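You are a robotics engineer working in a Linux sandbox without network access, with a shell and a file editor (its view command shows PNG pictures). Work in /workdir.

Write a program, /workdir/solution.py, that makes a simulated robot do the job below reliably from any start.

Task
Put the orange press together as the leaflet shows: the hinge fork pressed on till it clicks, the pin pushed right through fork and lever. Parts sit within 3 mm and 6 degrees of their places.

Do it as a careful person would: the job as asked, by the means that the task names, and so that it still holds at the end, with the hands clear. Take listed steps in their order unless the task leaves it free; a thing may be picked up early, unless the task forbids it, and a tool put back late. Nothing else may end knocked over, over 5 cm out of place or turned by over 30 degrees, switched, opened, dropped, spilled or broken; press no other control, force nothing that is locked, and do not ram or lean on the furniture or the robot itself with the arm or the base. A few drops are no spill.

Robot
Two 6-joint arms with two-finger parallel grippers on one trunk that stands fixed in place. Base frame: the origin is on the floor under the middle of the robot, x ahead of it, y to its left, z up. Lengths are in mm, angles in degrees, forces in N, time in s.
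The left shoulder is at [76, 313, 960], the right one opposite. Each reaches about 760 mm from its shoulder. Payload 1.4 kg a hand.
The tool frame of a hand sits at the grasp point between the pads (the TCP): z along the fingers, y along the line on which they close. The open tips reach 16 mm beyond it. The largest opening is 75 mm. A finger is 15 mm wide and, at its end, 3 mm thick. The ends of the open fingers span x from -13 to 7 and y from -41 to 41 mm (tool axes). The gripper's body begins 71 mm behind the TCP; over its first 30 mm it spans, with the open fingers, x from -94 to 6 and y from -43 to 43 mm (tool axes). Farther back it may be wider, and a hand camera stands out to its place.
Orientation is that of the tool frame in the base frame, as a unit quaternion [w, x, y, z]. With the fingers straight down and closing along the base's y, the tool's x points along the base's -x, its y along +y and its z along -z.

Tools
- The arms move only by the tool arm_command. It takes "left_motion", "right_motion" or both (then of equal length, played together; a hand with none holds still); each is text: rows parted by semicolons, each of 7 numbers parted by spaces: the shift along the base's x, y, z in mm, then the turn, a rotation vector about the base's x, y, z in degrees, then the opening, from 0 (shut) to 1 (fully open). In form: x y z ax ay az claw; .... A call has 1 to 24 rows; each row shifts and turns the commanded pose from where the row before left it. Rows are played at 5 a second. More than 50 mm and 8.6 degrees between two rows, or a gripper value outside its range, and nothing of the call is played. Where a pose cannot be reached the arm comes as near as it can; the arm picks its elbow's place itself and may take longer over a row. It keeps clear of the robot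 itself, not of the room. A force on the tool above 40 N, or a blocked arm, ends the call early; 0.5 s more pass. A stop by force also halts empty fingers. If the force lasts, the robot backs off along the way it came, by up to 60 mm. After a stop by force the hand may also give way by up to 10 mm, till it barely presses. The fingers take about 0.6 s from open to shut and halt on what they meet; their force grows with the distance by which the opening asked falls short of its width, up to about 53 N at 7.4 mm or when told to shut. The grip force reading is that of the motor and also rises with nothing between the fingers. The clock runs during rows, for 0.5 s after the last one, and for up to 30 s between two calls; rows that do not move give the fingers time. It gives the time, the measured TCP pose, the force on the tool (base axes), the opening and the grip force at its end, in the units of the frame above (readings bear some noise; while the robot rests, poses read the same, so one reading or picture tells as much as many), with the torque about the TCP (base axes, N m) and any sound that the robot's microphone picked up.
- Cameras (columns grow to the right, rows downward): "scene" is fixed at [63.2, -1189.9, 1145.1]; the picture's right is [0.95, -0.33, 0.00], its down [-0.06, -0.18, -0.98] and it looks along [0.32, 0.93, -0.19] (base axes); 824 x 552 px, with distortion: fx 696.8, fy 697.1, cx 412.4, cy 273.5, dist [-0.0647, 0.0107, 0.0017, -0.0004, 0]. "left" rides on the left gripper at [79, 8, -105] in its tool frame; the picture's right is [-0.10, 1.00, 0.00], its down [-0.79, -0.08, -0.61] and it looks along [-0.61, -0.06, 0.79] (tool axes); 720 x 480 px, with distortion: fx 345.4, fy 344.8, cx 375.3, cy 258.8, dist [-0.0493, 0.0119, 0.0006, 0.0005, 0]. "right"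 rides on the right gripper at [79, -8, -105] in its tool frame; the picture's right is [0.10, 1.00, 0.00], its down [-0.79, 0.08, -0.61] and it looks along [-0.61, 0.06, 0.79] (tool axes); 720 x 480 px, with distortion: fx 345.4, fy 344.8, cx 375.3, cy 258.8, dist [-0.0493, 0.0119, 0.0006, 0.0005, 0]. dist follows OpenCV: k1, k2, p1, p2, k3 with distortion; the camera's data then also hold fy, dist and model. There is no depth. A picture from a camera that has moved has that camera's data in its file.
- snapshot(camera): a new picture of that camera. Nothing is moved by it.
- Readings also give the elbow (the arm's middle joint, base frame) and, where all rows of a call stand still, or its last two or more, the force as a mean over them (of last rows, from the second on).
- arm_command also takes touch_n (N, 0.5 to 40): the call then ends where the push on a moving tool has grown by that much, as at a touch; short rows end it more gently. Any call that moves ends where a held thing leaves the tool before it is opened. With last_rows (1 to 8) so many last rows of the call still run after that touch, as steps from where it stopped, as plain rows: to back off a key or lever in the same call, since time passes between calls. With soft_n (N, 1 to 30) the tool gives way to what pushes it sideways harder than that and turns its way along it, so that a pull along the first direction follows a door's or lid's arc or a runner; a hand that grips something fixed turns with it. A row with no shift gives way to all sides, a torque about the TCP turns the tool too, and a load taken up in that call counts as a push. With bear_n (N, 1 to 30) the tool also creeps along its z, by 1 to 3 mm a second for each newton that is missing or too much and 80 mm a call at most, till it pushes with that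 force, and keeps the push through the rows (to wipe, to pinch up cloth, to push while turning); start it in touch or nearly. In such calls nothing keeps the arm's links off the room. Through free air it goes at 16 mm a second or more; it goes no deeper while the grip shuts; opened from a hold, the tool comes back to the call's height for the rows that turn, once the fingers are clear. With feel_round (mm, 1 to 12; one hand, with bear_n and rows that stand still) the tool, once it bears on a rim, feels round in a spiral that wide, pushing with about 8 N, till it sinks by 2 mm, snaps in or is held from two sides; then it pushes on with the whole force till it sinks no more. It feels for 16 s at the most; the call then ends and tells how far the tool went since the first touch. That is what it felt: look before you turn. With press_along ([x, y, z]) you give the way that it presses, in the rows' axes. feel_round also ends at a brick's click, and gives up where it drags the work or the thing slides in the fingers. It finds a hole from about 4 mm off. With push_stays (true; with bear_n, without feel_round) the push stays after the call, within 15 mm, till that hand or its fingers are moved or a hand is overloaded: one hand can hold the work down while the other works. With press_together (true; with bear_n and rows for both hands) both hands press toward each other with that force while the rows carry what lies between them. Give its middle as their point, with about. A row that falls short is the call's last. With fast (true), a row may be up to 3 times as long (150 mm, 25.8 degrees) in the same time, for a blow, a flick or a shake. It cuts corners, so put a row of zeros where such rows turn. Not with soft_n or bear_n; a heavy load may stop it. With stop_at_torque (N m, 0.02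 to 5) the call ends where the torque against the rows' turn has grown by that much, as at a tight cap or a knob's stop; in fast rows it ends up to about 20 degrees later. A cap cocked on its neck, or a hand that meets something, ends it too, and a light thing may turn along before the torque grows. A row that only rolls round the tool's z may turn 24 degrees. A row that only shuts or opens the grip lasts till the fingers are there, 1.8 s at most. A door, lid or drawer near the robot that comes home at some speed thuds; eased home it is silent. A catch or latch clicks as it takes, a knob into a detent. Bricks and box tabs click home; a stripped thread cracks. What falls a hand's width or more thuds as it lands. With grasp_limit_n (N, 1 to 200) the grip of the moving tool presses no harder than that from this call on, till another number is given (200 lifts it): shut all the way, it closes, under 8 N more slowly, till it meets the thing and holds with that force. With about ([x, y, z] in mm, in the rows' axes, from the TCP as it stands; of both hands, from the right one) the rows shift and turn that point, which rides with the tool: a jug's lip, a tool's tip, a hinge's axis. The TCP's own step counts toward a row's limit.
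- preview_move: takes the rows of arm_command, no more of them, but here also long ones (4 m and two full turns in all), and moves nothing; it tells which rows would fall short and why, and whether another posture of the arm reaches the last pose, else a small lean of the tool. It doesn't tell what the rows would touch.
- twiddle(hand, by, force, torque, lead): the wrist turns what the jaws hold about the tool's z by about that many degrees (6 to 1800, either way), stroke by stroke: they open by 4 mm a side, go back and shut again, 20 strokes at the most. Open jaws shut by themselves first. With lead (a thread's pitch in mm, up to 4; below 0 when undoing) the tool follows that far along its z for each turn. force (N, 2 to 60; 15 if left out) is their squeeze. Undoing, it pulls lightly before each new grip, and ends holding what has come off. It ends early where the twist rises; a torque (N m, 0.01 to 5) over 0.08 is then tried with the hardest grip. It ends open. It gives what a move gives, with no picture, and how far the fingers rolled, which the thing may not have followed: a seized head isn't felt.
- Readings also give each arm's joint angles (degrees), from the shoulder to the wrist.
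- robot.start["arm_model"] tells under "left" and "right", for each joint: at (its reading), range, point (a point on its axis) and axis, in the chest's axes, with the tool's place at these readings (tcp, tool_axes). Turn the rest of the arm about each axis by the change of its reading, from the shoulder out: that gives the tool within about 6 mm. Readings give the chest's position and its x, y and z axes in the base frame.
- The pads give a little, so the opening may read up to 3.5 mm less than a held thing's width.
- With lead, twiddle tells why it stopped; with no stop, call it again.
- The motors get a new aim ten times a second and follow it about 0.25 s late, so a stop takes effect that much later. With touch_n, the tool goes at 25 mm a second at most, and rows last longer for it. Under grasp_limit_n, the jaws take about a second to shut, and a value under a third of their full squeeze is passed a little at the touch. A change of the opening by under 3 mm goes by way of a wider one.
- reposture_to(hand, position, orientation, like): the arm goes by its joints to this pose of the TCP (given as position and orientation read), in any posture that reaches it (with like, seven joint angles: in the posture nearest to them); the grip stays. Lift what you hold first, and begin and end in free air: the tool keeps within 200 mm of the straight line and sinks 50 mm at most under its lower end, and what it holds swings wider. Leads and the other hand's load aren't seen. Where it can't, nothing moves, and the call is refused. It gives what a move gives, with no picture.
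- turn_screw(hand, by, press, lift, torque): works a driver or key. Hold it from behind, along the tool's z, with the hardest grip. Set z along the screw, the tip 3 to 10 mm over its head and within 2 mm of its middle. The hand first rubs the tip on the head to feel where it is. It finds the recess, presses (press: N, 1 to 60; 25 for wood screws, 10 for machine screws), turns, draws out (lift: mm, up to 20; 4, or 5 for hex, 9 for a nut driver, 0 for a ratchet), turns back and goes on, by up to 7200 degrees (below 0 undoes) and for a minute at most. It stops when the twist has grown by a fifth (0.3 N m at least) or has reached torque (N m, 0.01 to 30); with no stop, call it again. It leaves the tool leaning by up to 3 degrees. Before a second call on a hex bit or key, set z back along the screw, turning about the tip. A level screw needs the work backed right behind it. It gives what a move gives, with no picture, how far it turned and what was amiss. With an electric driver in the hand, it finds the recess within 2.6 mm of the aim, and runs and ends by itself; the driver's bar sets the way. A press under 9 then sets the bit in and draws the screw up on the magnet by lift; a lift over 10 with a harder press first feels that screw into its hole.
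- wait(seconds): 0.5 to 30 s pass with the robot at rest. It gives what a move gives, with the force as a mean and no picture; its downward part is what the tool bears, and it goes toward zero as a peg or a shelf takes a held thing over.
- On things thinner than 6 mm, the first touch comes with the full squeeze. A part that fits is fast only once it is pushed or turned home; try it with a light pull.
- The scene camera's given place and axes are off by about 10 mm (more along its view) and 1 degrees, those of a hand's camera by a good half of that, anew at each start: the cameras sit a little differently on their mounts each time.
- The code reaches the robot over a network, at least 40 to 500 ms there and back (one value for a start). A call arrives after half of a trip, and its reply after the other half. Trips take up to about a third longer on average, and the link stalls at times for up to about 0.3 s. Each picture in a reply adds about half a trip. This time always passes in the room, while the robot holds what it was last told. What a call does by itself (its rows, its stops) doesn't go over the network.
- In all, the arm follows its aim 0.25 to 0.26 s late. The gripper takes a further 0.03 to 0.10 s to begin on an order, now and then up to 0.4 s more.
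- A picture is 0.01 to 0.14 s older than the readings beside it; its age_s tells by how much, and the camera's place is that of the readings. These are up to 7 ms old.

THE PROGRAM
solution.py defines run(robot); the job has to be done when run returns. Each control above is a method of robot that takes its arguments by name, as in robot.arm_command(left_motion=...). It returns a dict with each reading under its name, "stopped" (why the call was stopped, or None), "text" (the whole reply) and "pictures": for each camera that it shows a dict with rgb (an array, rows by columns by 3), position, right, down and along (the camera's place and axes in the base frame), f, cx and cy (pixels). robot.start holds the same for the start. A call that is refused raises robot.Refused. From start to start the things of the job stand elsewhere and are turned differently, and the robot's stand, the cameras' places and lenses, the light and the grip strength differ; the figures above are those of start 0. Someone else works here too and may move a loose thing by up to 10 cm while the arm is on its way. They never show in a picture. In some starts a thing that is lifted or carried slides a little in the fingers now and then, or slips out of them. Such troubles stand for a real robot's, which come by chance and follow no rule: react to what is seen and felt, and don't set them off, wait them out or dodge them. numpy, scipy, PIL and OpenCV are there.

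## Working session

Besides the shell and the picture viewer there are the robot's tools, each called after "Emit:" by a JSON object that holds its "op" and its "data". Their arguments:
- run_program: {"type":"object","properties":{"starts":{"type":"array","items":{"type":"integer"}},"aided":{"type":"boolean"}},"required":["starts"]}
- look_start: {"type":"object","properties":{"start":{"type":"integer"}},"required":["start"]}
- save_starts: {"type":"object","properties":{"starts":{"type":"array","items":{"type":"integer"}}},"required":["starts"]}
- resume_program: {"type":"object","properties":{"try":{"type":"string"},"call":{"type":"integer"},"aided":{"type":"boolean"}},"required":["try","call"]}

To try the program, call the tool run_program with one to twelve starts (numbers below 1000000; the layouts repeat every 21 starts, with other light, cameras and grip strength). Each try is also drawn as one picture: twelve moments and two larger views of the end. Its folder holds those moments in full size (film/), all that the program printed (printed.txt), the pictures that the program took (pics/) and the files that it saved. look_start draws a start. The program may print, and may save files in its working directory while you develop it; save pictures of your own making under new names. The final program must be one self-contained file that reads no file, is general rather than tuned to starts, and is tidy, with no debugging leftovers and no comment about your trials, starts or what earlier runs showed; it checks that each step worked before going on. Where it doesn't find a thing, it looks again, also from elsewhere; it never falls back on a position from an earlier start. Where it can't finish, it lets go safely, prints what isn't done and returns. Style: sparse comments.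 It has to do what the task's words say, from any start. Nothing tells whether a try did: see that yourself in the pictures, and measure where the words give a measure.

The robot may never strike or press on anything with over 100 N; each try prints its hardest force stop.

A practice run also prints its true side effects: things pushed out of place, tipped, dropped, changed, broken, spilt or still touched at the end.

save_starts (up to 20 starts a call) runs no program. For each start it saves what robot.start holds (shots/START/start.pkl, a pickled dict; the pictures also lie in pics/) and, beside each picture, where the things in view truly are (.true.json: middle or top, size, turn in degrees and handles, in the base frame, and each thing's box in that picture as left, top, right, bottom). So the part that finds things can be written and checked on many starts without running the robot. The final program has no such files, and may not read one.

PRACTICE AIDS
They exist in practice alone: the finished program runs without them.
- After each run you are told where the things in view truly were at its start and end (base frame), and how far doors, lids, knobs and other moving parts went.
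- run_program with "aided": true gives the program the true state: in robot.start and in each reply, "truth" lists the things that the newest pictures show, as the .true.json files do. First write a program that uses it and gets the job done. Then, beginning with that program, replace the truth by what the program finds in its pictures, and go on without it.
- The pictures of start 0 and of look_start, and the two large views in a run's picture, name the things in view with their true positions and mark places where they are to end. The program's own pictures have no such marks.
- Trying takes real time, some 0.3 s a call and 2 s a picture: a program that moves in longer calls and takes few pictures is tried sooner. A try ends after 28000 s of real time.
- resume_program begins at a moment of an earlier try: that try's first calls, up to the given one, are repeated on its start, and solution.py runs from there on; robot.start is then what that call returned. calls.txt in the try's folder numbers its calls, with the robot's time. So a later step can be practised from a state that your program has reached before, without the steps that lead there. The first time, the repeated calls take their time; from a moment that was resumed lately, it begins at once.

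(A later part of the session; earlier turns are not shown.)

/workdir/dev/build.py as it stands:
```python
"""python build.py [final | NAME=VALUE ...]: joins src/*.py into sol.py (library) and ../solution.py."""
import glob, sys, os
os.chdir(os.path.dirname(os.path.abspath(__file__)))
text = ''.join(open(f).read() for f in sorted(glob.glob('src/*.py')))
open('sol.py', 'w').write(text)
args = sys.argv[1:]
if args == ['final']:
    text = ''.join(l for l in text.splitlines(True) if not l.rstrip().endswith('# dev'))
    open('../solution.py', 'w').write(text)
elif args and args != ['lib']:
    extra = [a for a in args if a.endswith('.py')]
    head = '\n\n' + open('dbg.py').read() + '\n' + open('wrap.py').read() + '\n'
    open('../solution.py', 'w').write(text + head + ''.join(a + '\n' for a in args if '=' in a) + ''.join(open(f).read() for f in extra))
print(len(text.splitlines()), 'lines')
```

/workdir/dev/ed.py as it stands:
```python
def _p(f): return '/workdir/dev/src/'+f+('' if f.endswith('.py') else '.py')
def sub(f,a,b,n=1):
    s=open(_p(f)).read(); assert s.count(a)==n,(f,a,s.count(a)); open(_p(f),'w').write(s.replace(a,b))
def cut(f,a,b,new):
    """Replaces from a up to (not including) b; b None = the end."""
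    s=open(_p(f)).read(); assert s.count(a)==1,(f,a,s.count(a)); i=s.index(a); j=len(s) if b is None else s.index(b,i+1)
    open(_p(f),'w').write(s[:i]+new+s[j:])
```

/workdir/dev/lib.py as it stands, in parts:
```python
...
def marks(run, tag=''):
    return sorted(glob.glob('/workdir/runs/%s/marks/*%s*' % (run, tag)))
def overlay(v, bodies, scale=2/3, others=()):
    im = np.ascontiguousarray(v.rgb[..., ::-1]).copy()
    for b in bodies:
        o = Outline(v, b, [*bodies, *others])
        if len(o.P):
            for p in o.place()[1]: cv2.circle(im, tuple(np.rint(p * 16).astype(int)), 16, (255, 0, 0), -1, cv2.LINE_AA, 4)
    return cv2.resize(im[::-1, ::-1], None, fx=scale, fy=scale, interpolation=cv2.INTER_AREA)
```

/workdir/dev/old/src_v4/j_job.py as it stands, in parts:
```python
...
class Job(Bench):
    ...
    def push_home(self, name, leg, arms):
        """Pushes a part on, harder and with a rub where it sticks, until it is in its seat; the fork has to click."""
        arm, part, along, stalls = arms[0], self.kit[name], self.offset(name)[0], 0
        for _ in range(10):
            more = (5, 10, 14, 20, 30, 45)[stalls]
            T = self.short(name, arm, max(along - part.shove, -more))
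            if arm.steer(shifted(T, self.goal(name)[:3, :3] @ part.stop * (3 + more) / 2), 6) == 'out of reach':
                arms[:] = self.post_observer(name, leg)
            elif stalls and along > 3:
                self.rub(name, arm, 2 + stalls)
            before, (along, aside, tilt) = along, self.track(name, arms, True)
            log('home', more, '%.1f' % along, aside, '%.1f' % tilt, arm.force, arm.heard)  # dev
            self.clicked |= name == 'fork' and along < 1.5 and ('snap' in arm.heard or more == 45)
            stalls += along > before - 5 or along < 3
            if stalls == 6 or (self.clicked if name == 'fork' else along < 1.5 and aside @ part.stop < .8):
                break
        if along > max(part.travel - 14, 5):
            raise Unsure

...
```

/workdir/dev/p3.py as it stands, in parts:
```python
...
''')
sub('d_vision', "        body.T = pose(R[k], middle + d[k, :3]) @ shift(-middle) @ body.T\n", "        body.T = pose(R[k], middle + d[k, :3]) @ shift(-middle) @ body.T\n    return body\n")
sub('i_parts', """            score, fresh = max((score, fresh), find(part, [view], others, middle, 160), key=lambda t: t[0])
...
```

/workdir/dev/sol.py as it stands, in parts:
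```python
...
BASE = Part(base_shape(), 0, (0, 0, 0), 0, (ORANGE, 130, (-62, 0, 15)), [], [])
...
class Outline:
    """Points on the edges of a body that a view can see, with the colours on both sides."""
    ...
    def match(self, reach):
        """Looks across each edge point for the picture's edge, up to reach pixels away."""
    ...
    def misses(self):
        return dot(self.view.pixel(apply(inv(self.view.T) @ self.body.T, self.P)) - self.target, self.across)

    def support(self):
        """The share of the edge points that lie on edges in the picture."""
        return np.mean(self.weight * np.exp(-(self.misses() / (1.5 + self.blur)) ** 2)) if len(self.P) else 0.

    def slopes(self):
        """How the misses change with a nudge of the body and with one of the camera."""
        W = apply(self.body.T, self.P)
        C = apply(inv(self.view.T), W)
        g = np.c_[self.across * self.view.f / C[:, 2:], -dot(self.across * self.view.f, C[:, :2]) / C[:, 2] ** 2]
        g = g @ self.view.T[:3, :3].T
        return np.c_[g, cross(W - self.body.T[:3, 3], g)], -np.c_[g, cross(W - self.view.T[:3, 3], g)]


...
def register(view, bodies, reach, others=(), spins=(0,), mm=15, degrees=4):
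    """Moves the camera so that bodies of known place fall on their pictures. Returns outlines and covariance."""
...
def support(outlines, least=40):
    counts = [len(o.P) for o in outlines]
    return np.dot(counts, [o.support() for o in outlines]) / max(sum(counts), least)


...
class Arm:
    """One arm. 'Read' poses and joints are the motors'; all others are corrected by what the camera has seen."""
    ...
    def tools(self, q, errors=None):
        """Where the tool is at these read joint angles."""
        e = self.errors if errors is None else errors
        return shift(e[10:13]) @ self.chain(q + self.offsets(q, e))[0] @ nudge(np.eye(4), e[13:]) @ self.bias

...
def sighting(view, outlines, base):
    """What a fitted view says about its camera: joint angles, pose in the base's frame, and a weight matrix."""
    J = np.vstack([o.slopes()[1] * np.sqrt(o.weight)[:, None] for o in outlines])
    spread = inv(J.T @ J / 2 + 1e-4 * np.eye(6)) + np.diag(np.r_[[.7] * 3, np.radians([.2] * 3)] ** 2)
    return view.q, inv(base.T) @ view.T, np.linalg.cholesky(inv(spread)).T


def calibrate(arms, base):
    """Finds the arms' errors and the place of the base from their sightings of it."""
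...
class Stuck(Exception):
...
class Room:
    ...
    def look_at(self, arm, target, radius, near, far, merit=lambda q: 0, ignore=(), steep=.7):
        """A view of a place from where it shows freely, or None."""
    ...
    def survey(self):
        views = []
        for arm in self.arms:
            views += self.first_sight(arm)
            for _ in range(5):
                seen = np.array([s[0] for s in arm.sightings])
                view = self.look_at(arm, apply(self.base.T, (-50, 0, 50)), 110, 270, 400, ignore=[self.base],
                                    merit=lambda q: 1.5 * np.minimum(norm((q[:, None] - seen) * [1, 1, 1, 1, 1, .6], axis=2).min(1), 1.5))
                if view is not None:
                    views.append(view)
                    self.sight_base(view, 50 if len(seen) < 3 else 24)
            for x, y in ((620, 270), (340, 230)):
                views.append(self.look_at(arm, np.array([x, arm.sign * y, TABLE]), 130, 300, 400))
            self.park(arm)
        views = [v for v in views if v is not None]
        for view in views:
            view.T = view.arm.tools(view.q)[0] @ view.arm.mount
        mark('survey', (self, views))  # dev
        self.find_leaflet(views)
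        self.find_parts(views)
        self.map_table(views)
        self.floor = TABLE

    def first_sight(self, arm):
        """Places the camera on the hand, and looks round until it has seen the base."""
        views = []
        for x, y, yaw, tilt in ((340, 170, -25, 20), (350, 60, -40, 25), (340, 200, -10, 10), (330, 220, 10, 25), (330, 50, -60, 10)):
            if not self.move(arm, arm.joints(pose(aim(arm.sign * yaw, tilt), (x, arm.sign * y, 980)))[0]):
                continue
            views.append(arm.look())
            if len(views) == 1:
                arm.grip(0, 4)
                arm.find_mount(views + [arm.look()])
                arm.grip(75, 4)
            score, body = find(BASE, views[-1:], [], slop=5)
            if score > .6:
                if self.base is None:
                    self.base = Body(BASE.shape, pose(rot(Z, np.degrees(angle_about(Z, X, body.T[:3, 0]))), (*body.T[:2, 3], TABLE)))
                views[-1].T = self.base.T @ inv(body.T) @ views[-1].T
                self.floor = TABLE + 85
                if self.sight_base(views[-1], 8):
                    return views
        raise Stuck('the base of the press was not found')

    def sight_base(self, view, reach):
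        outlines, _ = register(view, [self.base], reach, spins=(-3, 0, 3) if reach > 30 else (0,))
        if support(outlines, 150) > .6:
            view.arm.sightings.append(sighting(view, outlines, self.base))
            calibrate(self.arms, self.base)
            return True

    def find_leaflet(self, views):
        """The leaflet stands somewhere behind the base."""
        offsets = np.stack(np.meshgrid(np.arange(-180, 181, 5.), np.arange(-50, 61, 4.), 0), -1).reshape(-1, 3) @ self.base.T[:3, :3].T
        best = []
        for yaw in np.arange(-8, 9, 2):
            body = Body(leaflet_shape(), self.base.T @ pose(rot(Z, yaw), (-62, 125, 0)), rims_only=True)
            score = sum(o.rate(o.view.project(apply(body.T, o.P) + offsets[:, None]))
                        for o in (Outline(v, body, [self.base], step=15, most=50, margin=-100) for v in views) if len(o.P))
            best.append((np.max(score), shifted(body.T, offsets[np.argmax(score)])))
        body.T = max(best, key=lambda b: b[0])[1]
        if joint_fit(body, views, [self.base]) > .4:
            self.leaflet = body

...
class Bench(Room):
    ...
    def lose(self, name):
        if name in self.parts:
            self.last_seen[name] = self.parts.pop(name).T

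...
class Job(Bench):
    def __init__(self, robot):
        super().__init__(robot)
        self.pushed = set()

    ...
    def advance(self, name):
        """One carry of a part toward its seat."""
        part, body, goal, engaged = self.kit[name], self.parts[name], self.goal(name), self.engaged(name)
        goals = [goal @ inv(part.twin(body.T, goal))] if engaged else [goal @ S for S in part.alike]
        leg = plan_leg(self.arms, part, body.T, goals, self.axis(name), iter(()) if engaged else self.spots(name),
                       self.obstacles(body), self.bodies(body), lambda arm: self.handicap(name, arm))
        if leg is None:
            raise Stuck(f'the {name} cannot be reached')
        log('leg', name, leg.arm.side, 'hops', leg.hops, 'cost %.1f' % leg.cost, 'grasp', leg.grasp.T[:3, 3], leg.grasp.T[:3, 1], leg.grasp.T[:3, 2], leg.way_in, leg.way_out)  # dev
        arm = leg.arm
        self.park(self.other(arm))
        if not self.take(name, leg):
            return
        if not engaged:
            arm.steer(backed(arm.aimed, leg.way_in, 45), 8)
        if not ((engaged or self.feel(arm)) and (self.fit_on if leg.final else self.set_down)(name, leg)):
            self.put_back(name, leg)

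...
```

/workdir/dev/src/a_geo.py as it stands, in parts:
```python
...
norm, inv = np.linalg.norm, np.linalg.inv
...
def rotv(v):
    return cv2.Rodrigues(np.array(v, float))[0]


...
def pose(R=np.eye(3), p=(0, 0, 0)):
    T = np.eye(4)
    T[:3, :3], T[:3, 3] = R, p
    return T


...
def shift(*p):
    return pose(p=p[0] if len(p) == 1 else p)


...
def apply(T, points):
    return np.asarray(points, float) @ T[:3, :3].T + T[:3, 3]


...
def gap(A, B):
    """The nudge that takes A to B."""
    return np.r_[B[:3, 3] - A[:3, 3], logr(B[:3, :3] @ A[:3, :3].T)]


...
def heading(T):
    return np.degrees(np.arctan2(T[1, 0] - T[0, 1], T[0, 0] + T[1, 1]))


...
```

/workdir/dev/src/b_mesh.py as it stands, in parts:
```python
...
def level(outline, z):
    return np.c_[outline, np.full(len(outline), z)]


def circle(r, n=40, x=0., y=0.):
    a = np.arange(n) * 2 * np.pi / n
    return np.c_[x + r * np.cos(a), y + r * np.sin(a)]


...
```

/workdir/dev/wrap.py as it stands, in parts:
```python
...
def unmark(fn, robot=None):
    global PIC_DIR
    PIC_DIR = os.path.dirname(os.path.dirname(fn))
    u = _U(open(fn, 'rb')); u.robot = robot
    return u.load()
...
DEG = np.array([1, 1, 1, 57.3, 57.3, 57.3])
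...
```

View /tmp/a.png

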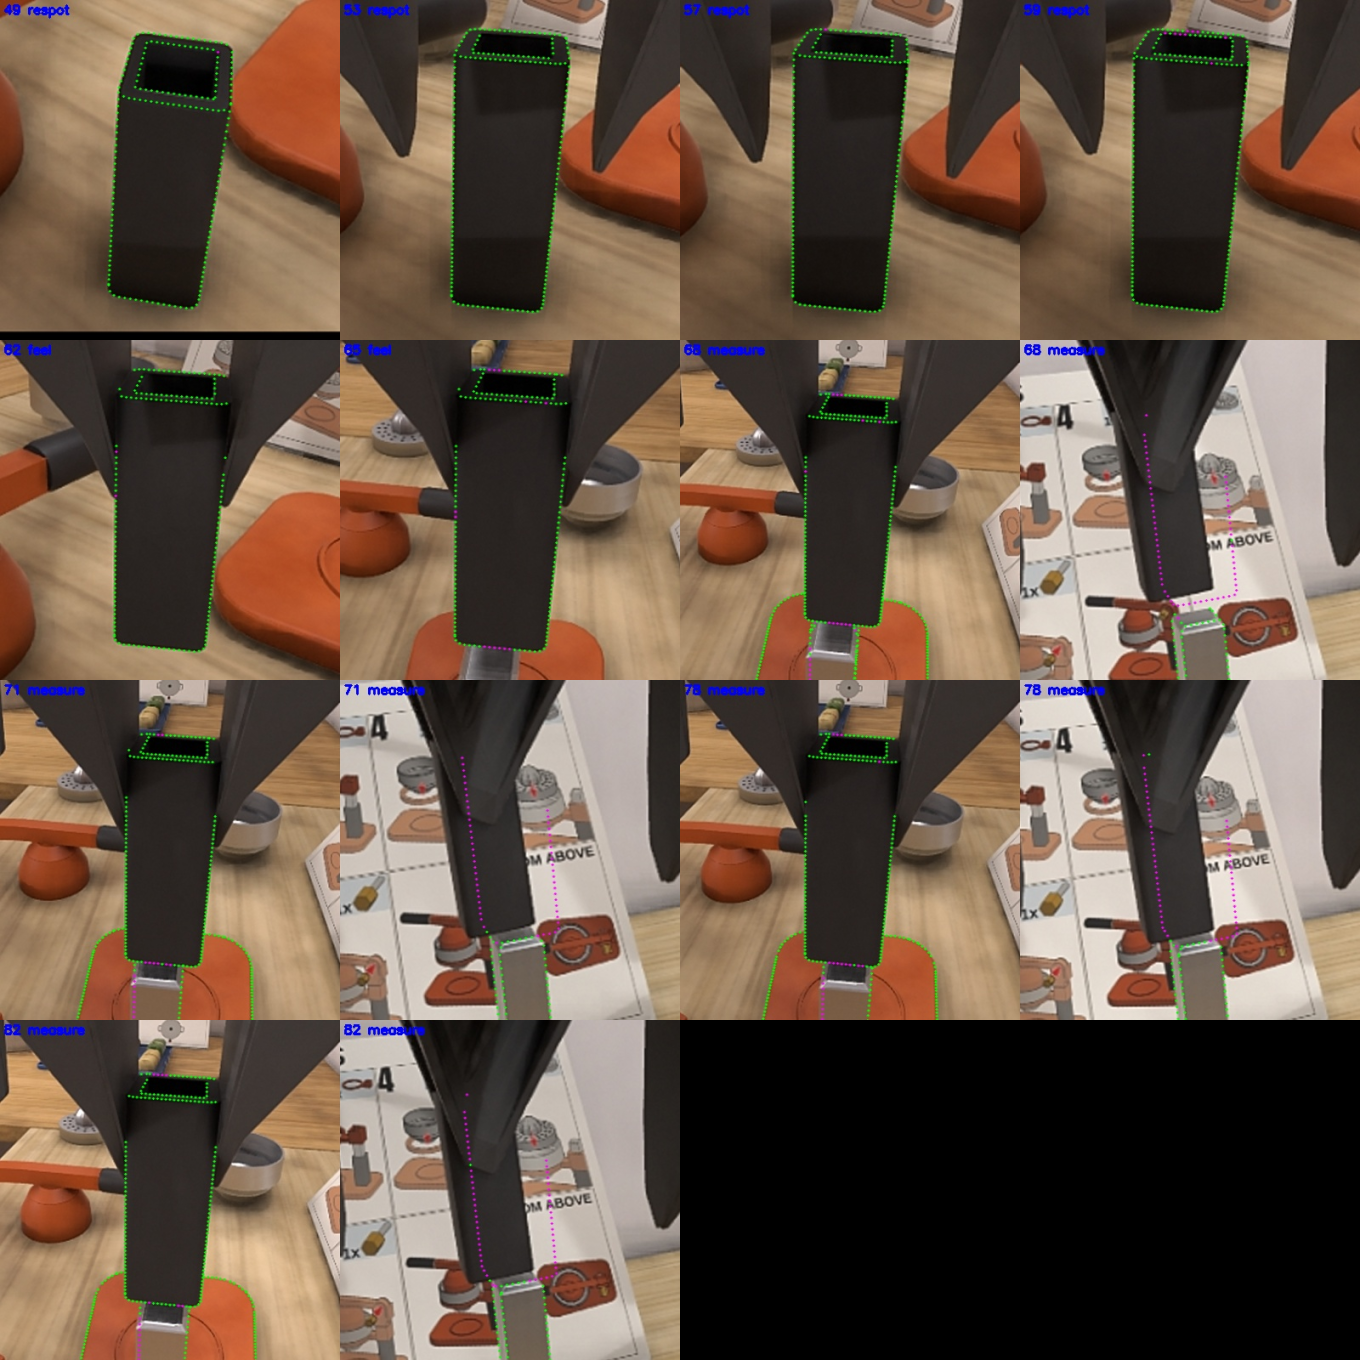

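```bash
cd /workdir/dev && cat lib.py; cat > t10.py <<'EOF'
import sys
exec(open('lib.py').read())
for run in sys.argv[1:]:
    job, views = unmark(marks(run, 'survey')[0])
    print(run, 'base', job.base.T[:3,3], heading(job.base.T))
    for arm in job.arms:
        print(arm.side, len(arm.sightings), 'mount', gap(arm.drawn_mount, arm.mount)*DEG, 'err', np.degrees(arm.errors[:10]), arm.errors[10:16])
        for q, seen, W in arm.sightings:
            A, B = job.base.T @ seen, arm.tools(q[None])[0] @ arm.mount
            print('   q', np.degrees(q), 'miss', gap(A, B)*DEG, '%.1f' % norm(W @ gap(A,B)))
EOF
python t10.py 022_start98 021_start77
```

```text
import os
_d = os.path.dirname(os.path.abspath(__file__)) if '__file__' in globals() else '/workdir/dev'
for _f in ('sol.py', 'dbg.py', 'wrap.py'):
    exec(compile(open('/workdir/dev/' + _f).read(), '/workdir/dev/' + _f, 'exec'))
def marks(run, tag=''):
    return sorted(glob.glob('/workdir/runs/%s/marks/*%s*' % (run, tag)))
def overlay(v, bodies, scale=2/3, others=()):
    im = np.ascontiguousarray(v.rgb[..., ::-1]).copy()
    for b in bodies:
        o = Outline(v, b, [*bodies, *others])
        if len(o.P):
            for p in o.place()[1]: cv2.circle(im, tuple(np.rint(p * 16).astype(int)), 16, (255, 0, 0), -1, cv2.LINE_AA, 4)
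    return cv2.resize(im[::-1, ::-1], None, fx=scale, fy=scale, interpolation=cv2.INTER_AREA)
022_start98 base [ 390.1 -197.7  740. ] -136.1733121272252
left 6 mount [-9.  -0.6  0.9 -0.3 -0.1  0.1] err [-0.6 -0.4  0.9 -0.8 -2.6  1.7  1.1 -1.   4.1  1.9] [-0.   1.6  0.5 -0.   0.6 -0.9]
   q [ 24.9  -0.4 105.   55.8  89.8  -0.1] miss [-5.  -0.5 -4.2 -0.   0.2  0.1] 4.2
   q [ 35.7  51.2  36.1  76.3  73.4 -41.2] miss [ 1.   1.  -2.4 -0.5  0.2 -0.3] 1.7
   q [  32.    17.7   90.9   44.4   65.8 -110.8] miss [-0.2  1.6 -2.5 -0.4 -0.   0.1] 1.6
   q [ 76.7   9.5 118.7  18.5 123.8 -24.3] miss [ 0.5 -2.   1.6  0.   0.1  0.3] 2.1
   q [ 81.1  23.5  93.8  58.3 132.1 102.5] miss [ 0.7 -0.9  3.1  0.   0.3 -0.1] 2.7
   q [ 57.6  12.2 117.7  19.6 107.9  74.4] miss [-0.4 -0.1 -1.2 -0.  -0.1  0.3] 1.7
right 5 mount [-2.6  0.6  2.2 -0.1 -0.   0.1] err [-0.9 -2.2  2.8 -0.7  0.4  0.3  0.5  1.4 -0.3 -2.5] [ 0.  -1.6 -1.   0.3  1.9  0.3]
   q [39.5  9.2 95.6 50.1 89.8 -0. ] miss [ 7.3 10.5 12.5 -1.1  2.8 -0. ] 20.4
   q [  14.8   28.2   66.8   80.2   74.6 -107.2] miss [10.4  9.7  3.1 -0.8  1.2  0.5] 13.0
   q [   1.3   -9.   125.    50.3   70.4 -107. ] miss [ 0.1 -3.3 -1.   0.3  0.4  0. ] 3.3
   q [-26.1  14.4  98.1  71.7  57.4 -32.5] miss [-11.4   0.3  -5.1  -0.5  -1.8  -1.4] 13.1
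   q [ 23.3  29.2  73.   75.1  93.9 111.7] miss [-1.8 -4.8  1.3  1.2 -0.3 -1. ] 6.6
021_start77 base [ 384.2 -205.4  740. ] -136.5020893018834
left 6 mount [-3.7  5.5  4.7 -0.2 -0.1 -0. ] err [ 0.3 -0.3  0.1 -0.8 -2.4  2.2  1.6 -0.3  9.1  3. ] [-0.1  0.3  0.5  0.2 -1.6 -0.7]
   q [ 25.2  -0.9 105.5  55.2  90.2   0.2] miss [-1.5  0.5 -1.9  0.1  0.2  0.2] 2.4
   q [ 38.   58.   35.9  68.1  70.3 -26.8] miss [ 0.2  0.2 -1.  -0.3  0.1 -0.3] 1.7
   q [  39.8   26.7   96.8   34.6   68.7 -102. ] miss [-0.1 -0.2  0.1 -0.2 -0.1 -0.2] 1.3
   q [ 78.3   9.7 117.6  20.2 124.8 -22.4] miss [-0.3 -1.6  2.  -0.1  0.   0.3] 2.1
   q [ 41.2  -6.9 149.5 -19.   73.3  30.6] miss [-1.2 -2.4 -1.8 -0.1 -0.   0.6] 2.0
   q [38.3 35.5 80.  36.8 73.4  3.5] miss [ 0.8  1.  -1.2 -0.3  0.1 -0. ] 1.5
right 6 mount [ 0.2  0.2 -3.2 -0.   0.3  0.2] err [-1.  -1.1  0.7  2.   1.5 -0.7  1.2 -0.2  9.  -1.3] [ 0.1 -0.3 -0.6 -0.5 -0.   0.8]
   q [39.2  8.4 96.3 49.7 89.7 -0.5] miss [ 6.8 31.2  1.  -4.1  1.  -1.7] 23.4
   q [ 22.1  38.9  63.8  77.4  94.5 106.9] miss [ 1.7  1.3 -1.  -0.4  0.1 -0.2] 1.4
   q [ 33.5  -5.9 130.3  33.4 109.6 109.3] miss [-1.  -0.1 -0.1  0.1 -0.1  0.1] 1.4
   q [  -0.7  -17.4  135.3   44.7   68.6 -108.8] miss [-0.  -1.1 -0.4  0.1  0.1  0. ] 1.3
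   q [  21.    28.3   69.    80.4   85.3 -103.5] miss [1.4 0.4 0.5 0.1 0.2 0.3] 1.8
   q [ 2.8 36.4 70.9 72.9 81.7  1. ] miss [-0.4 -0.5  0.7 -0.   0.  -0.1] 1.3
```

```bash
cd /workdir/dev && cat > t11.py <<'EOF'
import sys
exec(open('lib.py').read())
job, views = unmark(marks(sys.argv[1], 'survey')[0])
arm = job.arms[int(sys.argv[2])]
ims=[]
for v in views:
    if v.arm is arm:
        s = [s for s in arm.sightings if np.allclose(s[0], v.q)]
        if s: v.T = job.base.T @ s[0][1]
        o = Outline(v, job.base); o.match(2)
        im = overlay(v, [job.base], 2/3)
        cv2.putText(im, ('S' if s else '-') + ' %.2f/%d' % (o.support(), len(o.P)), (5, 20), 0, .7, (0,0,255), 2)
        ims.append(im)
while len(ims)%3: ims.append(ims[0]*0)
cv2.imwrite('/tmp/a.png', np.vstack([np.hstack(ims[i:i+3]) for i in range(0,len(ims),3)]))
EOF
python t11.py 022_start98 1
```

```text
(no output)
```

View /tmp/a.png

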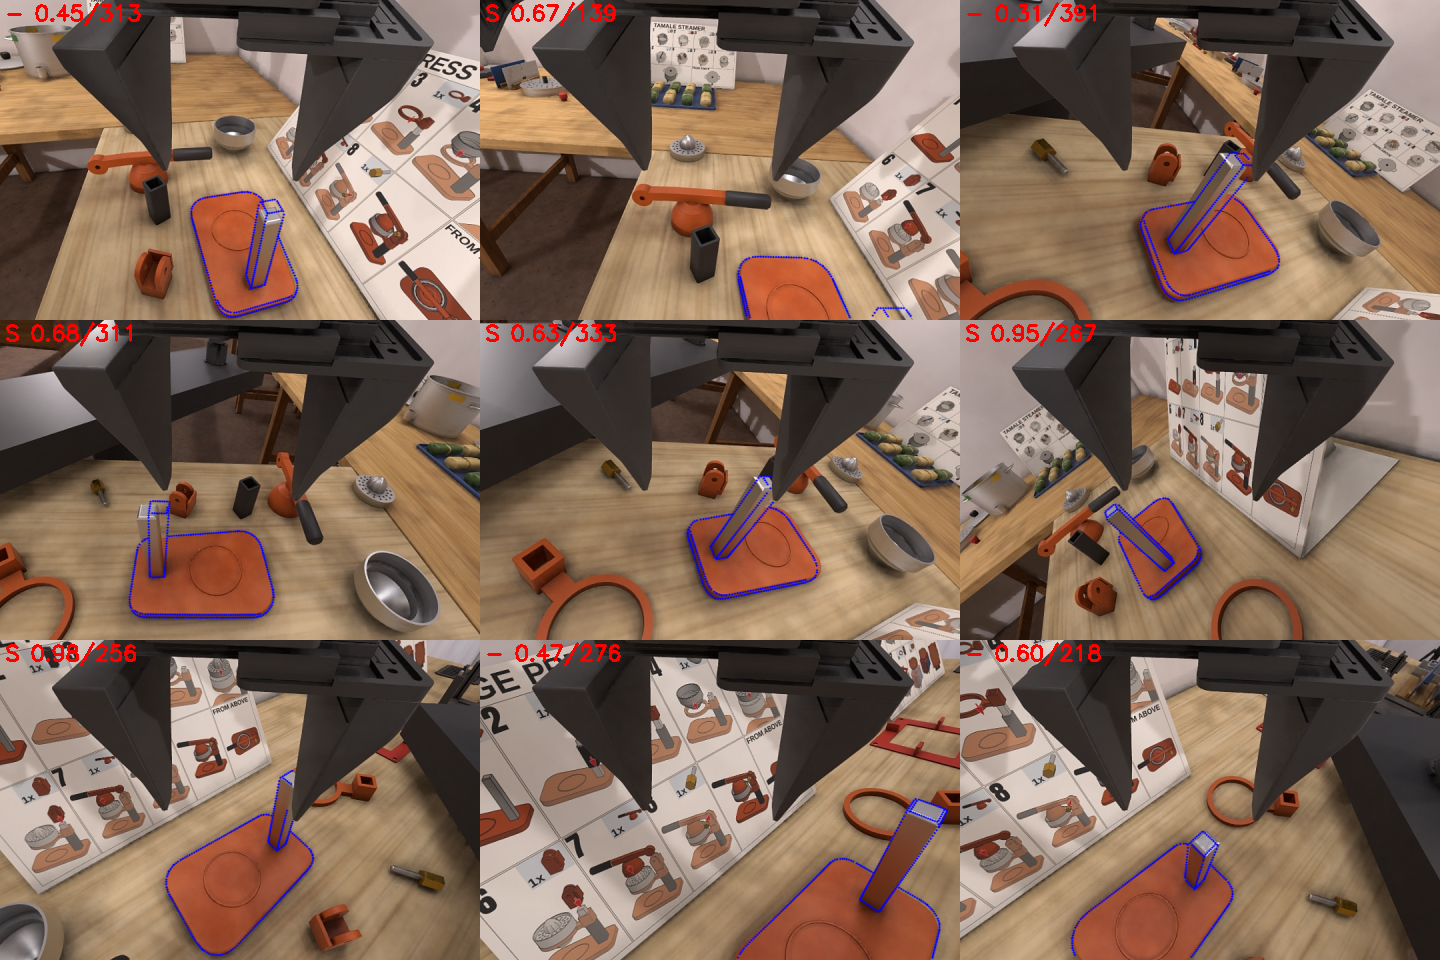

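```bash
cd /workdir/dev && cat > t12.py <<'EOF'
import sys
exec(open('lib.py').read())
for d in sorted(glob.glob('/workdir/runs/0[12]*')):
    run = d.split('/')[-1]
    m = marks(run, 'survey')
    if not m or run < '016': continue
    try: job, views = unmark(m[0])
    except Exception as e: print(run, e); continue
    job.base.shape = BASE.shape
    for arm in job.arms:
        out=[]
        for v in views:
            s = [s for s in arm.sightings if np.allclose(s[0], v.q)]
            if s:
                q, seen, W = s[0]
                A, B = job.base.T @ seen, arm.tools(q[None])[0] @ arm.mount
                v.T = A
                o = Outline(v, job.base); o.match(2)
                col = o.P[:,2] > 60
                good = o.weight * np.exp(-(o.misses() / (1.5 + o.blur)) ** 2)
                out.append('%.2f/%d c%.2f/%d m%.0f' % (o.support(), len(o.P), good[col].mean() if col.any() else 0, col.sum(), norm(W @ gap(A,B))))
        print(run[:3], run[9:], arm.side[0], ' | '.join(out))
EOF
python t12.py
```

```text
016 2 l 0.86/128 c0.00/0 m1 | 0.92/265 c0.86/72 m2 | 0.97/242 c0.92/44 m1 | 0.92/362 c0.91/93 m2 | 0.87/327 c0.91/76 m2 | 0.87/379 c0.94/101 m2
016 2 r 0.81/240 c0.84/64 m1 | 0.91/335 c0.87/99 m1 | 0.92/334 c0.87/76 m1 | 0.88/279 c0.90/39 m2 | 0.90/293 c0.90/71 m2 | 0.88/305 c0.72/87 m1
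016 5 l 0.94/136 c0.99/6 m1 | 0.92/318 c0.90/72 m2 | 0.96/237 c0.92/48 m2 | 0.96/362 c0.91/95 m2 | 0.97/302 c0.93/72 m2 | 0.95/315 c0.88/69 m3
016 5 r 0.94/241 c0.89/65 m1 | 0.92/343 c0.86/102 m1 | 0.91/285 c0.98/47 m1 | 0.95/310 c0.90/76 m1 | 0.96/296 c0.92/74 m1 | 0.87/315 c0.75/92 m1
016 7 l 0.95/208 c0.86/44 m1 | 0.95/381 c0.87/99 m1 | 0.89/303 c0.79/66 m1 | 0.96/289 c0.93/69 m2 | 0.95/308 c0.96/77 m2 | 0.98/383 c0.96/104 m1
016 7 r 0.91/225 c0.85/61 m1 | 0.93/323 c0.92/95 m1 | 0.94/305 c0.96/57 m1 | 0.97/314 c0.93/76 m1 | 0.95/400 c0.91/101 m2 | 0.95/311 c0.90/91 m1
016 8 l 0.96/175 c1.00/2 m1 | 0.94/294 c0.91/68 m2 | 0.97/280 c0.97/60 m0 | 0.97/271 c0.94/58 m2 | 0.94/268 c0.90/38 m1 | 0.92/283 c0.89/68 m1
016 8 r 0.95/239 c0.89/65 m2 | 0.93/352 c0.90/81 m2 | 0.91/334 c0.86/98 m2 | 0.85/325 c0.73/101 m1 | 0.93/368 c0.89/100 m2 | 0.95/369 c0.90/92 m1
019 21 l 0.90/209 c0.91/51 m2 | 0.91/273 c0.91/63 m1 | 0.92/302 c0.88/80 m2 | 0.96/366 c0.94/96 m2 | 0.89/325 c0.94/75 m2 | 0.95/311 c0.93/84 m2
019 21 r 0.85/212 c0.90/56 m1 | 0.97/353 c0.95/72 m1 | 0.89/267 c0.77/78 m2 | 0.94/350 c0.95/101 m1 | 0.96/320 c0.93/87 m1 | 0.98/303 c0.95/50 m1
019 24 l 0.94/230 c0.83/35 m3 | 0.94/348 c0.95/89 m3 | 0.93/363 c0.90/79 m2 | 0.97/366 c0.95/89 m2 | 0.97/330 c0.95/85 m3 | 0.98/302 c0.96/63 m3
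019 24 r 0.91/291 c0.83/72 m2 | 0.93/347 c0.95/102 m1 | 0.97/267 c0.96/74 m1 | 0.97/285 c0.93/46 m1 | 0.96/328 c0.91/82 m2 | 0.93/284 c0.82/91 m1
019 25 l 0.82/230 c0.81/58 m1 | 0.86/329 c0.92/85 m2 | 0.87/300 c0.75/68 m1 | 0.79/269 c0.69/57 m2 | 0.92/296 c0.83/74 m2 | 0.90/281 c0.76/52 m1
019 25 r 0.90/193 c0.91/58 m1 | 0.94/265 c0.94/77 m2 | 0.93/283 c0.83/53 m1 | 0.97/311 c0.92/76 m1 | 0.92/403 c0.93/111 m2 | 0.97/263 c0.96/68 m2
019 34 l 0.91/233 c0.91/58 m1 | 0.95/366 c0.87/93 m1 | 0.95/393 c0.93/106 m2 | 0.96/249 c0.95/51 m1 | 0.94/291 c0.86/76 m1 | 0.96/312 c0.88/68 m1
019 34 r 0.97/197 c0.96/58 m2 | 0.98/361 c0.96/72 m1 | 0.94/330 c0.89/95 m1 | 0.96/320 c0.98/99 m0 | 0.95/407 c0.97/111 m2 | 0.97/319 c0.92/56 m2
019 35 l 0.85/249 c0.93/65 m3 | 0.96/319 c0.96/79 m2 | 0.97/287 c0.96/39 m1 | 0.84/281 c0.76/48 m1 | 0.97/269 c0.95/33 m2 | 0.96/319 c0.92/89 m2
019 35 r 0.95/298 c0.97/82 m1 | 0.97/335 c0.96/104 m1 | 0.91/327 c0.84/81 m1 | 0.89/320 c0.89/65 m1 | 0.95/361 c0.93/94 m1 | 0.95/357 c0.91/75 m1
019 40 l 0.93/208 c0.78/52 m1 | 0.94/283 c0.95/36 m1 | 0.96/398 c0.94/106 m1 | 0.86/294 c0.96/78 m2 | 0.93/314 c0.81/74 m1 | 0.97/237 c0.93/49 m1
019 40 r 0.90/214 c1.00/23 m1 | 0.93/296 c0.90/90 m1 | 0.95/272 c0.94/72 m1 | 0.96/344 c0.92/68 m1 | 0.91/298 c0.96/79 m1 | 0.94/290 c0.96/81 m1
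020 22 l 0.96/188 c0.99/14 m2 | 0.92/342 c0.94/90 m2 | 0.95/232 c0.93/22 m1 | 0.96/264 c0.90/48 m2 | 0.97/286 c0.95/65 m1 | 0.97/318 c0.95/80 m2
020 22 r 0.93/293 c0.87/73 m1 | 0.85/319 c0.74/92 m2 | 0.96/311 c0.94/74 m1 | 0.92/377 c0.83/79 m2 | 0.96/321 c0.91/86 m1 | 0.97/314 c0.92/60 m1
020 23 l 0.85/126 c0.00/0 m1 | 0.95/268 c0.94/46 m2 | 0.96/246 c0.94/47 m2 | 0.91/364 c0.93/96 m2 | 0.88/325 c0.97/76 m2 | 0.87/382 c0.94/104 m2
020 23 r 0.83/242 c0.85/63 m1 | 0.91/335 c0.89/99 m1 | 0.94/329 c0.90/78 m1 | 0.90/289 c0.94/47 m2 | 0.93/293 c0.95/72 m2 | 0.89/312 c0.79/93 m1
020 26 l 0.78/183 c0.77/41 m2 | 0.84/289 c0.91/53 m3 | 0.85/316 c0.68/68 m1 | 0.85/269 c0.71/57 m1 | 0.95/304 c0.91/73 m2 | 0.83/317 c0.85/69 m3
020 26 r 0.83/231 c0.83/63 m1 | 0.88/356 c0.75/89 m1 | 0.93/322 c0.86/89 m1 | 0.93/330 c0.91/102 m0 | 0.89/298 c0.91/72 m2 | 0.93/357 c0.85/86 m2
020 27 l 0.94/211 c0.89/52 m2 | 0.96/400 c0.92/108 m2 | 0.95/299 c0.88/60 m1 | 0.97/316 c0.91/74 m3 | 0.89/293 c0.86/76 m2 | 0.95/310 c0.90/69 m1
020 27 r 0.90/214 c0.89/58 m1 | 0.97/368 c0.93/78 m1 | 0.89/263 c0.78/78 m2 | 0.94/290 c0.95/89 m1 | 0.94/424 c0.96/113 m3 | 0.96/344 c0.93/67 m1
020 28 l 0.94/188 c0.78/34 m1 | 0.95/226 c1.00/21 m2 | 0.95/380 c0.92/106 m1 | 0.98/261 c0.96/59 m1 | 0.94/315 c0.96/77 m2 | 0.96/244 c0.95/49 m1
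020 28 r 0.93/220 c0.87/61 m1 | 0.92/320 c0.92/91 m0 | 0.98/281 c0.99/37 m1 | 0.97/314 c0.95/75 m1 | 0.97/312 c0.89/66 m1 | 0.94/307 c0.91/88 m1
020 29 l 0.97/178 c0.99/1 m1 | 0.93/304 c0.91/64 m2 | 0.94/382 c0.88/90 m1 | 0.96/366 c0.93/96 m1 | 0.94/298 c0.90/77 m1 | 0.93/314 c0.85/68 m3
020 29 r 0.93/245 c0.85/67 m1 | 0.92/349 c0.90/82 m2 | 0.93/324 c0.88/87 m1 | 0.88/333 c0.78/103 m1 | 0.93/379 c0.86/103 m2 | 0.96/344 c0.93/62 m1
020 46 l 0.96/232 c0.90/59 m1 | 0.89/289 c0.94/65 m1 | 0.93/308 c0.89/75 m1 | 0.96/269 c0.89/57 m1 | 0.91/243 c0.99/26 m1 | 0.94/276 c0.92/70 m1
020 46 r 0.95/200 c0.93/60 m1 | 0.95/261 c0.94/74 m2 | 0.95/405 c0.91/97 m1 | 0.98/312 c0.97/75 m2 | 0.95/404 c0.92/111 m2 | 0.98/261 c0.98/66 m2
020 56 l 0.83/251 c0.88/66 m3 | 0.91/315 c0.83/85 m2 | 0.88/410 c0.78/106 m2 | 0.87/300 c0.82/75 m1 | 0.91/318 c0.90/75 m1 | 0.88/262 c0.93/48 m2
020 56 r 0.92/315 c0.96/89 m1 | 0.97/292 c0.94/79 m1 | 0.94/285 c0.92/74 m1 | 0.88/348 c0.88/84 m1 | 0.96/357 c0.95/92 m0 | 0.95/354 c0.87/69 m1
021 30 l 0.82/211 c0.82/52 m1 | 0.94/398 c0.88/106 m1 | 0.92/299 c0.87/65 m1 | 0.90/325 c0.85/68 m1 | 0.92/293 c0.87/77 m1 | 0.87/315 c0.85/69 m1
021 30 r 0.88/219 c0.88/59 m1 | 0.91/285 c0.88/77 m1 | 0.94/291 c0.87/57 m1 | 0.93/293 c0.95/44 m1 | 0.91/323 c0.84/85 m1 | 0.95/326 c0.88/74 m1
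021 31 l 0.97/166 c0.00/0 m1 | 0.95/319 c0.89/57 m1 | 0.97/276 c0.96/61 m1 | 0.97/268 c0.94/57 m1 | 0.96/283 c0.91/52 m1 | 0.95/276 c0.94/70 m1
021 31 r 0.95/243 c0.91/64 m1 | 0.95/326 c0.89/91 m2 | 0.97/328 c0.92/70 m1 | 0.97/314 c0.93/76 m1 | 0.95/385 c0.94/101 m2 | 0.96/271 c0.91/72 m1
021 32 l 0.86/207 c0.88/52 m1 | 0.89/286 c0.88/70 m2 | 0.94/242 c0.82/44 m1 | 0.95/359 c0.93/93 m2 | 0.95/318 c0.91/67 m3 | 0.96/383 c0.93/104 m2
021 32 r 0.90/215 c0.86/56 m1 | 0.94/278 c0.91/79 m1 | 0.95/298 c0.91/61 m1 | 0.96/317 c0.92/74 m1 | 0.97/315 c0.93/85 m1 | 0.92/328 c0.81/72 m1
021 36 l 0.99/151 c0.00/0 m1 | 0.87/292 c0.86/61 m1 | 0.97/281 c0.97/61 m2 | 0.96/257 c0.93/48 m1 | 0.93/295 c0.86/76 m1 | 0.95/313 c0.88/69 m1
021 36 r 0.96/239 c0.90/65 m2 | 0.95/301 c0.88/81 m1 | 0.92/309 c0.94/73 m1 | 0.98/283 c0.92/44 m1 | 0.97/356 c0.93/75 m1 | 0.97/346 c0.96/78 m2
021 67 l 0.96/233 c0.91/59 m1 | 0.94/290 c0.94/66 m1 | 0.92/299 c0.86/66 m1 | 0.95/269 c0.87/58 m1 | 0.93/258 c0.97/42 m1 | 0.91/291 c0.88/67 m1
021 67 r 0.94/198 c0.90/59 m2 | 0.95/264 c0.92/76 m1 | 0.97/378 c0.94/90 m1 | 0.98/300 c0.97/59 m2 | 0.97/322 c0.94/86 m2 | 0.94/352 c0.93/99 m1
021 77 l 0.83/251 c0.93/69 m2 | 0.95/361 c0.85/44 m2 | 0.93/282 c0.91/32 m1 | 0.85/265 c0.79/37 m2 | 0.77/268 c0.88/51 m2 | 0.87/402 c0.91/101 m2
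021 77 r 0.75/146 c0.14/27 m23 | 0.96/248 c0.99/26 m1 | 0.98/375 c0.97/99 m1 | 0.97/327 c0.98/73 m1 | 0.93/300 c0.96/67 m2 | 0.89/366 c0.81/119 m1
022 12 l 0.92/234 c0.79/59 m1 | 0.95/299 c0.93/65 m2 | 0.95/292 c0.89/65 m2 | 0.94/272 c0.79/58 m2 | 0.93/305 c0.85/79 m2 | 0.93/268 c0.85/67 m1
022 12 r 0.86/211 c0.88/57 m1 | 0.94/255 c0.89/68 m1 | 0.96/332 c0.86/76 m1 | 0.95/313 c0.90/75 m1 | 0.90/404 c0.82/111 m1 | 0.97/260 c0.93/68 m1
022 17 l 0.93/221 c0.76/10 m1 | 0.92/308 c0.94/91 m2 | 0.97/278 c0.93/77 m1 | 0.90/273 c0.87/38 m1 | 0.95/332 c0.89/91 m3 | 0.96/384 c0.93/104 m2
022 17 r 0.93/236 c0.90/46 m2 | 0.93/347 c0.91/83 m2 | 0.94/312 c0.90/89 m2 | 0.96/283 c0.90/78 m1 | 0.93/364 c0.92/100 m2 | 0.95/335 c0.84/55 m1
022 18 l 0.82/150 c0.85/24 m2 | 0.89/289 c0.91/70 m2 | 0.96/233 c0.96/42 m1 | 0.87/377 c0.73/90 m1 | 0.92/302 c0.91/75 m1 | 0.95/313 c0.90/69 m2
022 18 r 0.89/246 c0.84/65 m1 | 0.91/337 c0.86/100 m1 | 0.86/300 c0.89/62 m1 | 0.95/315 c0.92/76 m1 | 0.95/292 c0.91/72 m1 | 0.87/314 c0.80/96 m1
022 20 l 0.90/208 c0.90/51 m2 | 0.90/359 c0.83/87 m2 | 0.87/287 c0.88/52 m1 | 0.92/296 c0.82/74 m2 | 0.97/325 c0.96/82 m3
022 20 r 0.79/208 c0.87/56 m1 | 0.94/276 c0.93/75 m2 | 0.95/296 c0.89/59 m1 | 0.97/315 c0.92/74 m1 | 0.97/320 c0.93/85 m1 | 0.96/289 c0.92/56 m1
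022 33 l 0.93/231 c0.84/56 m1 | 0.91/363 c0.87/90 m1 | 0.94/390 c0.91/105 m2 | 0.96/257 c0.92/47 m1 | 0.92/294 c0.86/75 m1 | 0.95/314 c0.88/70 m1
022 33 r 0.96/206 c0.94/56 m1 | 0.95/257 c0.94/70 m1 | 0.97/330 c0.91/74 m1 | 0.97/314 c0.95/75 m1 | 0.94/402 c0.93/109 m1 | 0.97/261 c0.97/68 m2
022 37 l 0.93/163 c0.65/10 m2 | 0.91/277 c0.94/39 m2 | 0.96/300 c0.95/69 m2 | 0.94/348 c0.82/76 m1 | 0.97/329 c0.92/82 m1 | 0.92/408 c0.81/103 m1
022 37 r 0.95/255 c0.88/52 m1 | 0.87/318 c0.72/103 m1 | 0.93/338 c0.89/88 m0 | 0.97/279 c0.92/43 m1 | 0.98/302 c0.98/60 m1 | 0.95/288 c0.91/83 m2
022 88 l 0.85/226 c0.85/58 m1 | 0.90/363 c0.84/89 m2 | 0.92/336 c0.82/90 m2 | 0.96/260 c0.89/49 m1 | 0.91/293 c0.83/75 m1 | 0.93/314 c0.83/70 m1
022 88 r 0.85/202 c0.90/57 m2 | 0.94/358 c0.94/80 m1 | 0.92/334 c0.88/96 m2 | 0.93/334 c0.87/99 m1 | 0.97/303 c0.97/47 m3 | 0.94/324 c0.86/65 m2
022 98 l 0.85/248 c0.93/68 m4 | 0.94/287 c0.92/34 m2 | 0.93/286 c0.93/66 m2 | 0.85/281 c0.80/50 m2 | 0.92/327 c0.93/90 m3 | 0.92/388 c0.95/111 m2
022 98 r 0.67/139 c0.33/22 m20 | 0.68/311 c0.23/65 m13 | 0.63/333 c0.21/77 m3 | 0.95/267 c0.90/82 m13 | 0.98/256 c0.99/44 m7
```

```bash
cd /workdir/dev && cat src/b_mesh.py | sed -n 1,40p && cat > p4.py <<'EOF'
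from ed import *
cut('h_room', "            for _ in range(5):\n                seen", "            for x, y in ((620, 270)", '''            for _ in range(10):
                seen = np.array([v.q for v in views if v.arm is arm])
                view = self.look_at(arm, apply(self.base.T, (-50, 0, 50)), 110, 270, 400, ignore=[self.base],
                                    merit=lambda q: 1.5 * np.minimum(norm((q[:, None] - seen) * [1, 1, 1, 1, 1, .6], axis=2).min(1), 1.5))
                if view is not None:
                    views.append(view)
                    self.sight_base(view, 50 if len(arm.sightings) < 3 else 24)
                if len(arm.sightings) > 5:
                    break
''')
cut('h_room', "                if self.sight_base(views[-1], 8):", "    def find_leaflet", '''                self.sight_base(views[-1], 8)
                return views
        if self.base is None or not views:
            raise Stuck('the base of the press was not found')
        return views

    def sight_base(self, view, reach):
        """Calibrates the arms by a view in which both the plate and the column can be matched."""
        outlines, _ = register(view, [self.base], reach, spins=(-3, 0, 3) if reach > 30 else (0,))
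        start, plate = view.T, shift(apply(self.base.T, BASE.anchor))
        for orbit in np.radians(level(np.r_[circle(2.5, 4), circle(5, 8), [[0, 0]]], 0)):
            column = outlines[0].P[:, 2] > 60
            if support(outlines, 150) > .68 and column.sum() > 20 and outlines[0].support(column) > .55:
                view.arm.sightings.append(sighting(view, outlines, self.base))
                return calibrate(self.arms, self.base)
            view.T = plate @ pose(rotv(orbit)) @ inv(plate) @ start
            outlines, _ = register(view, [self.base], 8)

''')
cut('d_vision', "    def support(self):", "    def slopes", '''    def support(self, pick=slice(None)):
        """The share of the edge points that lie on edges in the picture."""
        return np.mean((self.weight * np.exp(-(self.misses() / (1.5 + self.blur)) ** 2))[pick]) if len(self.P) else 0.

''')
sub('j_job', """        if leg is None:
            raise Stuck(f'the {name} cannot be reached')
""", """        if leg is None:
            self.balked.append(name)
            if self.balked.count(name) > 3:
                raise Stuck(f'the {name} cannot be reached')
            return self.lose(name)
""")
sub('j_job', "self.pushed = set()", "self.pushed, self.balked = set(), []")
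EOF
python p4.py && python build.py lib && cat > t13.py <<'EOF'
import sys, time
exec(open('lib.py').read())
for run in sys.argv[1:]:
    job, views = unmark(marks(run, 'survey')[0])
    job.base.shape = BASE.shape
    old = [a.errors for a in job.arms]
    for arm in job.arms: arm.sightings, arm.errors = [], Arm.PRIOR.copy()
    for arm in job.arms:
        mine = [v for v in views if v.arm is arm][:-2]
        for k, v in enumerate(mine):
            v.T = arm.tools(v.q)[0] @ arm.mount
            n, t = len(arm.sightings), time.time()
            job.sight_base(v, 50 if n < 3 else 24)
            print(run, arm.side, k, len(arm.sightings) - n, '%.1fs' % (time.time() - t))
    for arm in job.arms:
        print(arm.side, np.degrees(arm.errors[:10]), [round(norm(W @ gap(job.base.T @ seen, arm.tools(q[None])[0] @ arm.mount)), 1) for q, seen, W in arm.sightings])
    print(job.base.T[:3,3], heading(job.base.T))
EOF
python t13.py 022_start98 021_start77
```

```text
# ---------------------------------------------------------------- meshes

OTHER, ORANGE, BLACK, GOLD, GREY, STEEL = range(6)
PAINTED = (ORANGE, BLACK, GOLD, GREY)


def loft(rings, colour, bevel=0., hollow=False):
    """A closed surface through rings of points: capped, or joined end to end if hollow."""
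    rings = np.array(rings, float)
    k, n = rings.shape[:2]
    i, j = [g.ravel() for g in np.mgrid[:k - 1 + hollow, :n]]
    a, b, c, d = i * n + j, i * n + (j + 1) % n, (i + 1) % k * n + (j + 1) % n, (i + 1) % k * n + j
    faces = [np.c_[a, b, c], np.c_[a, c, d]]
    if not hollow:
        j = np.arange(1, n - 1)
        faces += [np.c_[0 * j, j + 1, j], np.c_[0 * j, j, j + 1] + (k - 1) * n]
    V, F = rings.reshape(-1, 3), np.vstack(faces)
    return V, F if np.linalg.det(V[F]).sum() > 0 else F[:, ::-1], colour, bevel


def level(outline, z):
    return np.c_[outline, np.full(len(outline), z)]


def circle(r, n=40, x=0., y=0.):
    a = np.arange(n) * 2 * np.pi / n
    return np.c_[x + r * np.cos(a), y + r * np.sin(a)]


def rect(x0, x1, y0, y1):
    return np.array([[x0, y0], [x1, y0], [x1, y1], [x0, y1]], float)


def square(side):
    return rect(-side / 2, side / 2, -side / 2, side / 2)


def rounded(corners, radii, n=6):
2033 lines
022_start98 left 0 1 0.4s
022_start98 left 1 1 0.3s
022_start98 left 2 1 0.3s
022_start98 left 3 1 0.2s
022_start98 left 4 1 0.2s
022_start98 left 5 1 0.2s
022_start98 right 0 1 0.6s
022_start98 right 1 0 0.4s
022_start98 right 2 1 0.6s
022_start98 right 3 1 0.5s
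022_start98 right 4 1 0.4s
022_start98 right 5 1 0.4s
022_start98 right 6 1 0.4s
left [ 0.2  0.3  0.1 -0.6 -2.6  2.2  0.6 -1.1  5.5  0.9] [3.2, 2.2, 2.0, 1.6, 2.6, 1.5]
right [-1.2 -0.5  0.3  2.1  1.5 -0.9  0.5  0.2  5.8 -1.8] [0.7, 0.9, 1.6, 0.8, 1.4, 1.0]
[ 385.8 -206.   740. ] -136.39925494367017
021_start77 left 0 1 0.3s
021_start77 left 1 1 0.4s
021_start77 left 2 1 0.3s
021_start77 left 3 1 0.2s
021_start77 left 4 1 0.2s
021_start77 left 5 1 0.2s
021_start77 right 0 1 0.6s
021_start77 right 1 0 0.5s
021_start77 right 2 1 0.4s
021_start77 right 3 1 0.4s
021_start77 right 4 1 0.3s
021_start77 right 5 1 0.3s
021_start77 right 6 1 0.3s
left [ 0.2 -0.3  0.  -0.8 -2.4  2.3  1.5 -0.3  9.   3. ] [2.4, 1.8, 1.3, 2.1, 1.9, 1.6]
right [-1.  -0.6  0.5  2.   1.5 -0.8  0.4 -0.1  6.2 -1.5] [0.8, 1.2, 1.2, 0.9, 1.8, 0.9]
[ 385.2 -205.3  740. ] -136.36645261556805
```

```bash
cd /workdir/dev && python build.py dev
```

```text
2033 lines
```

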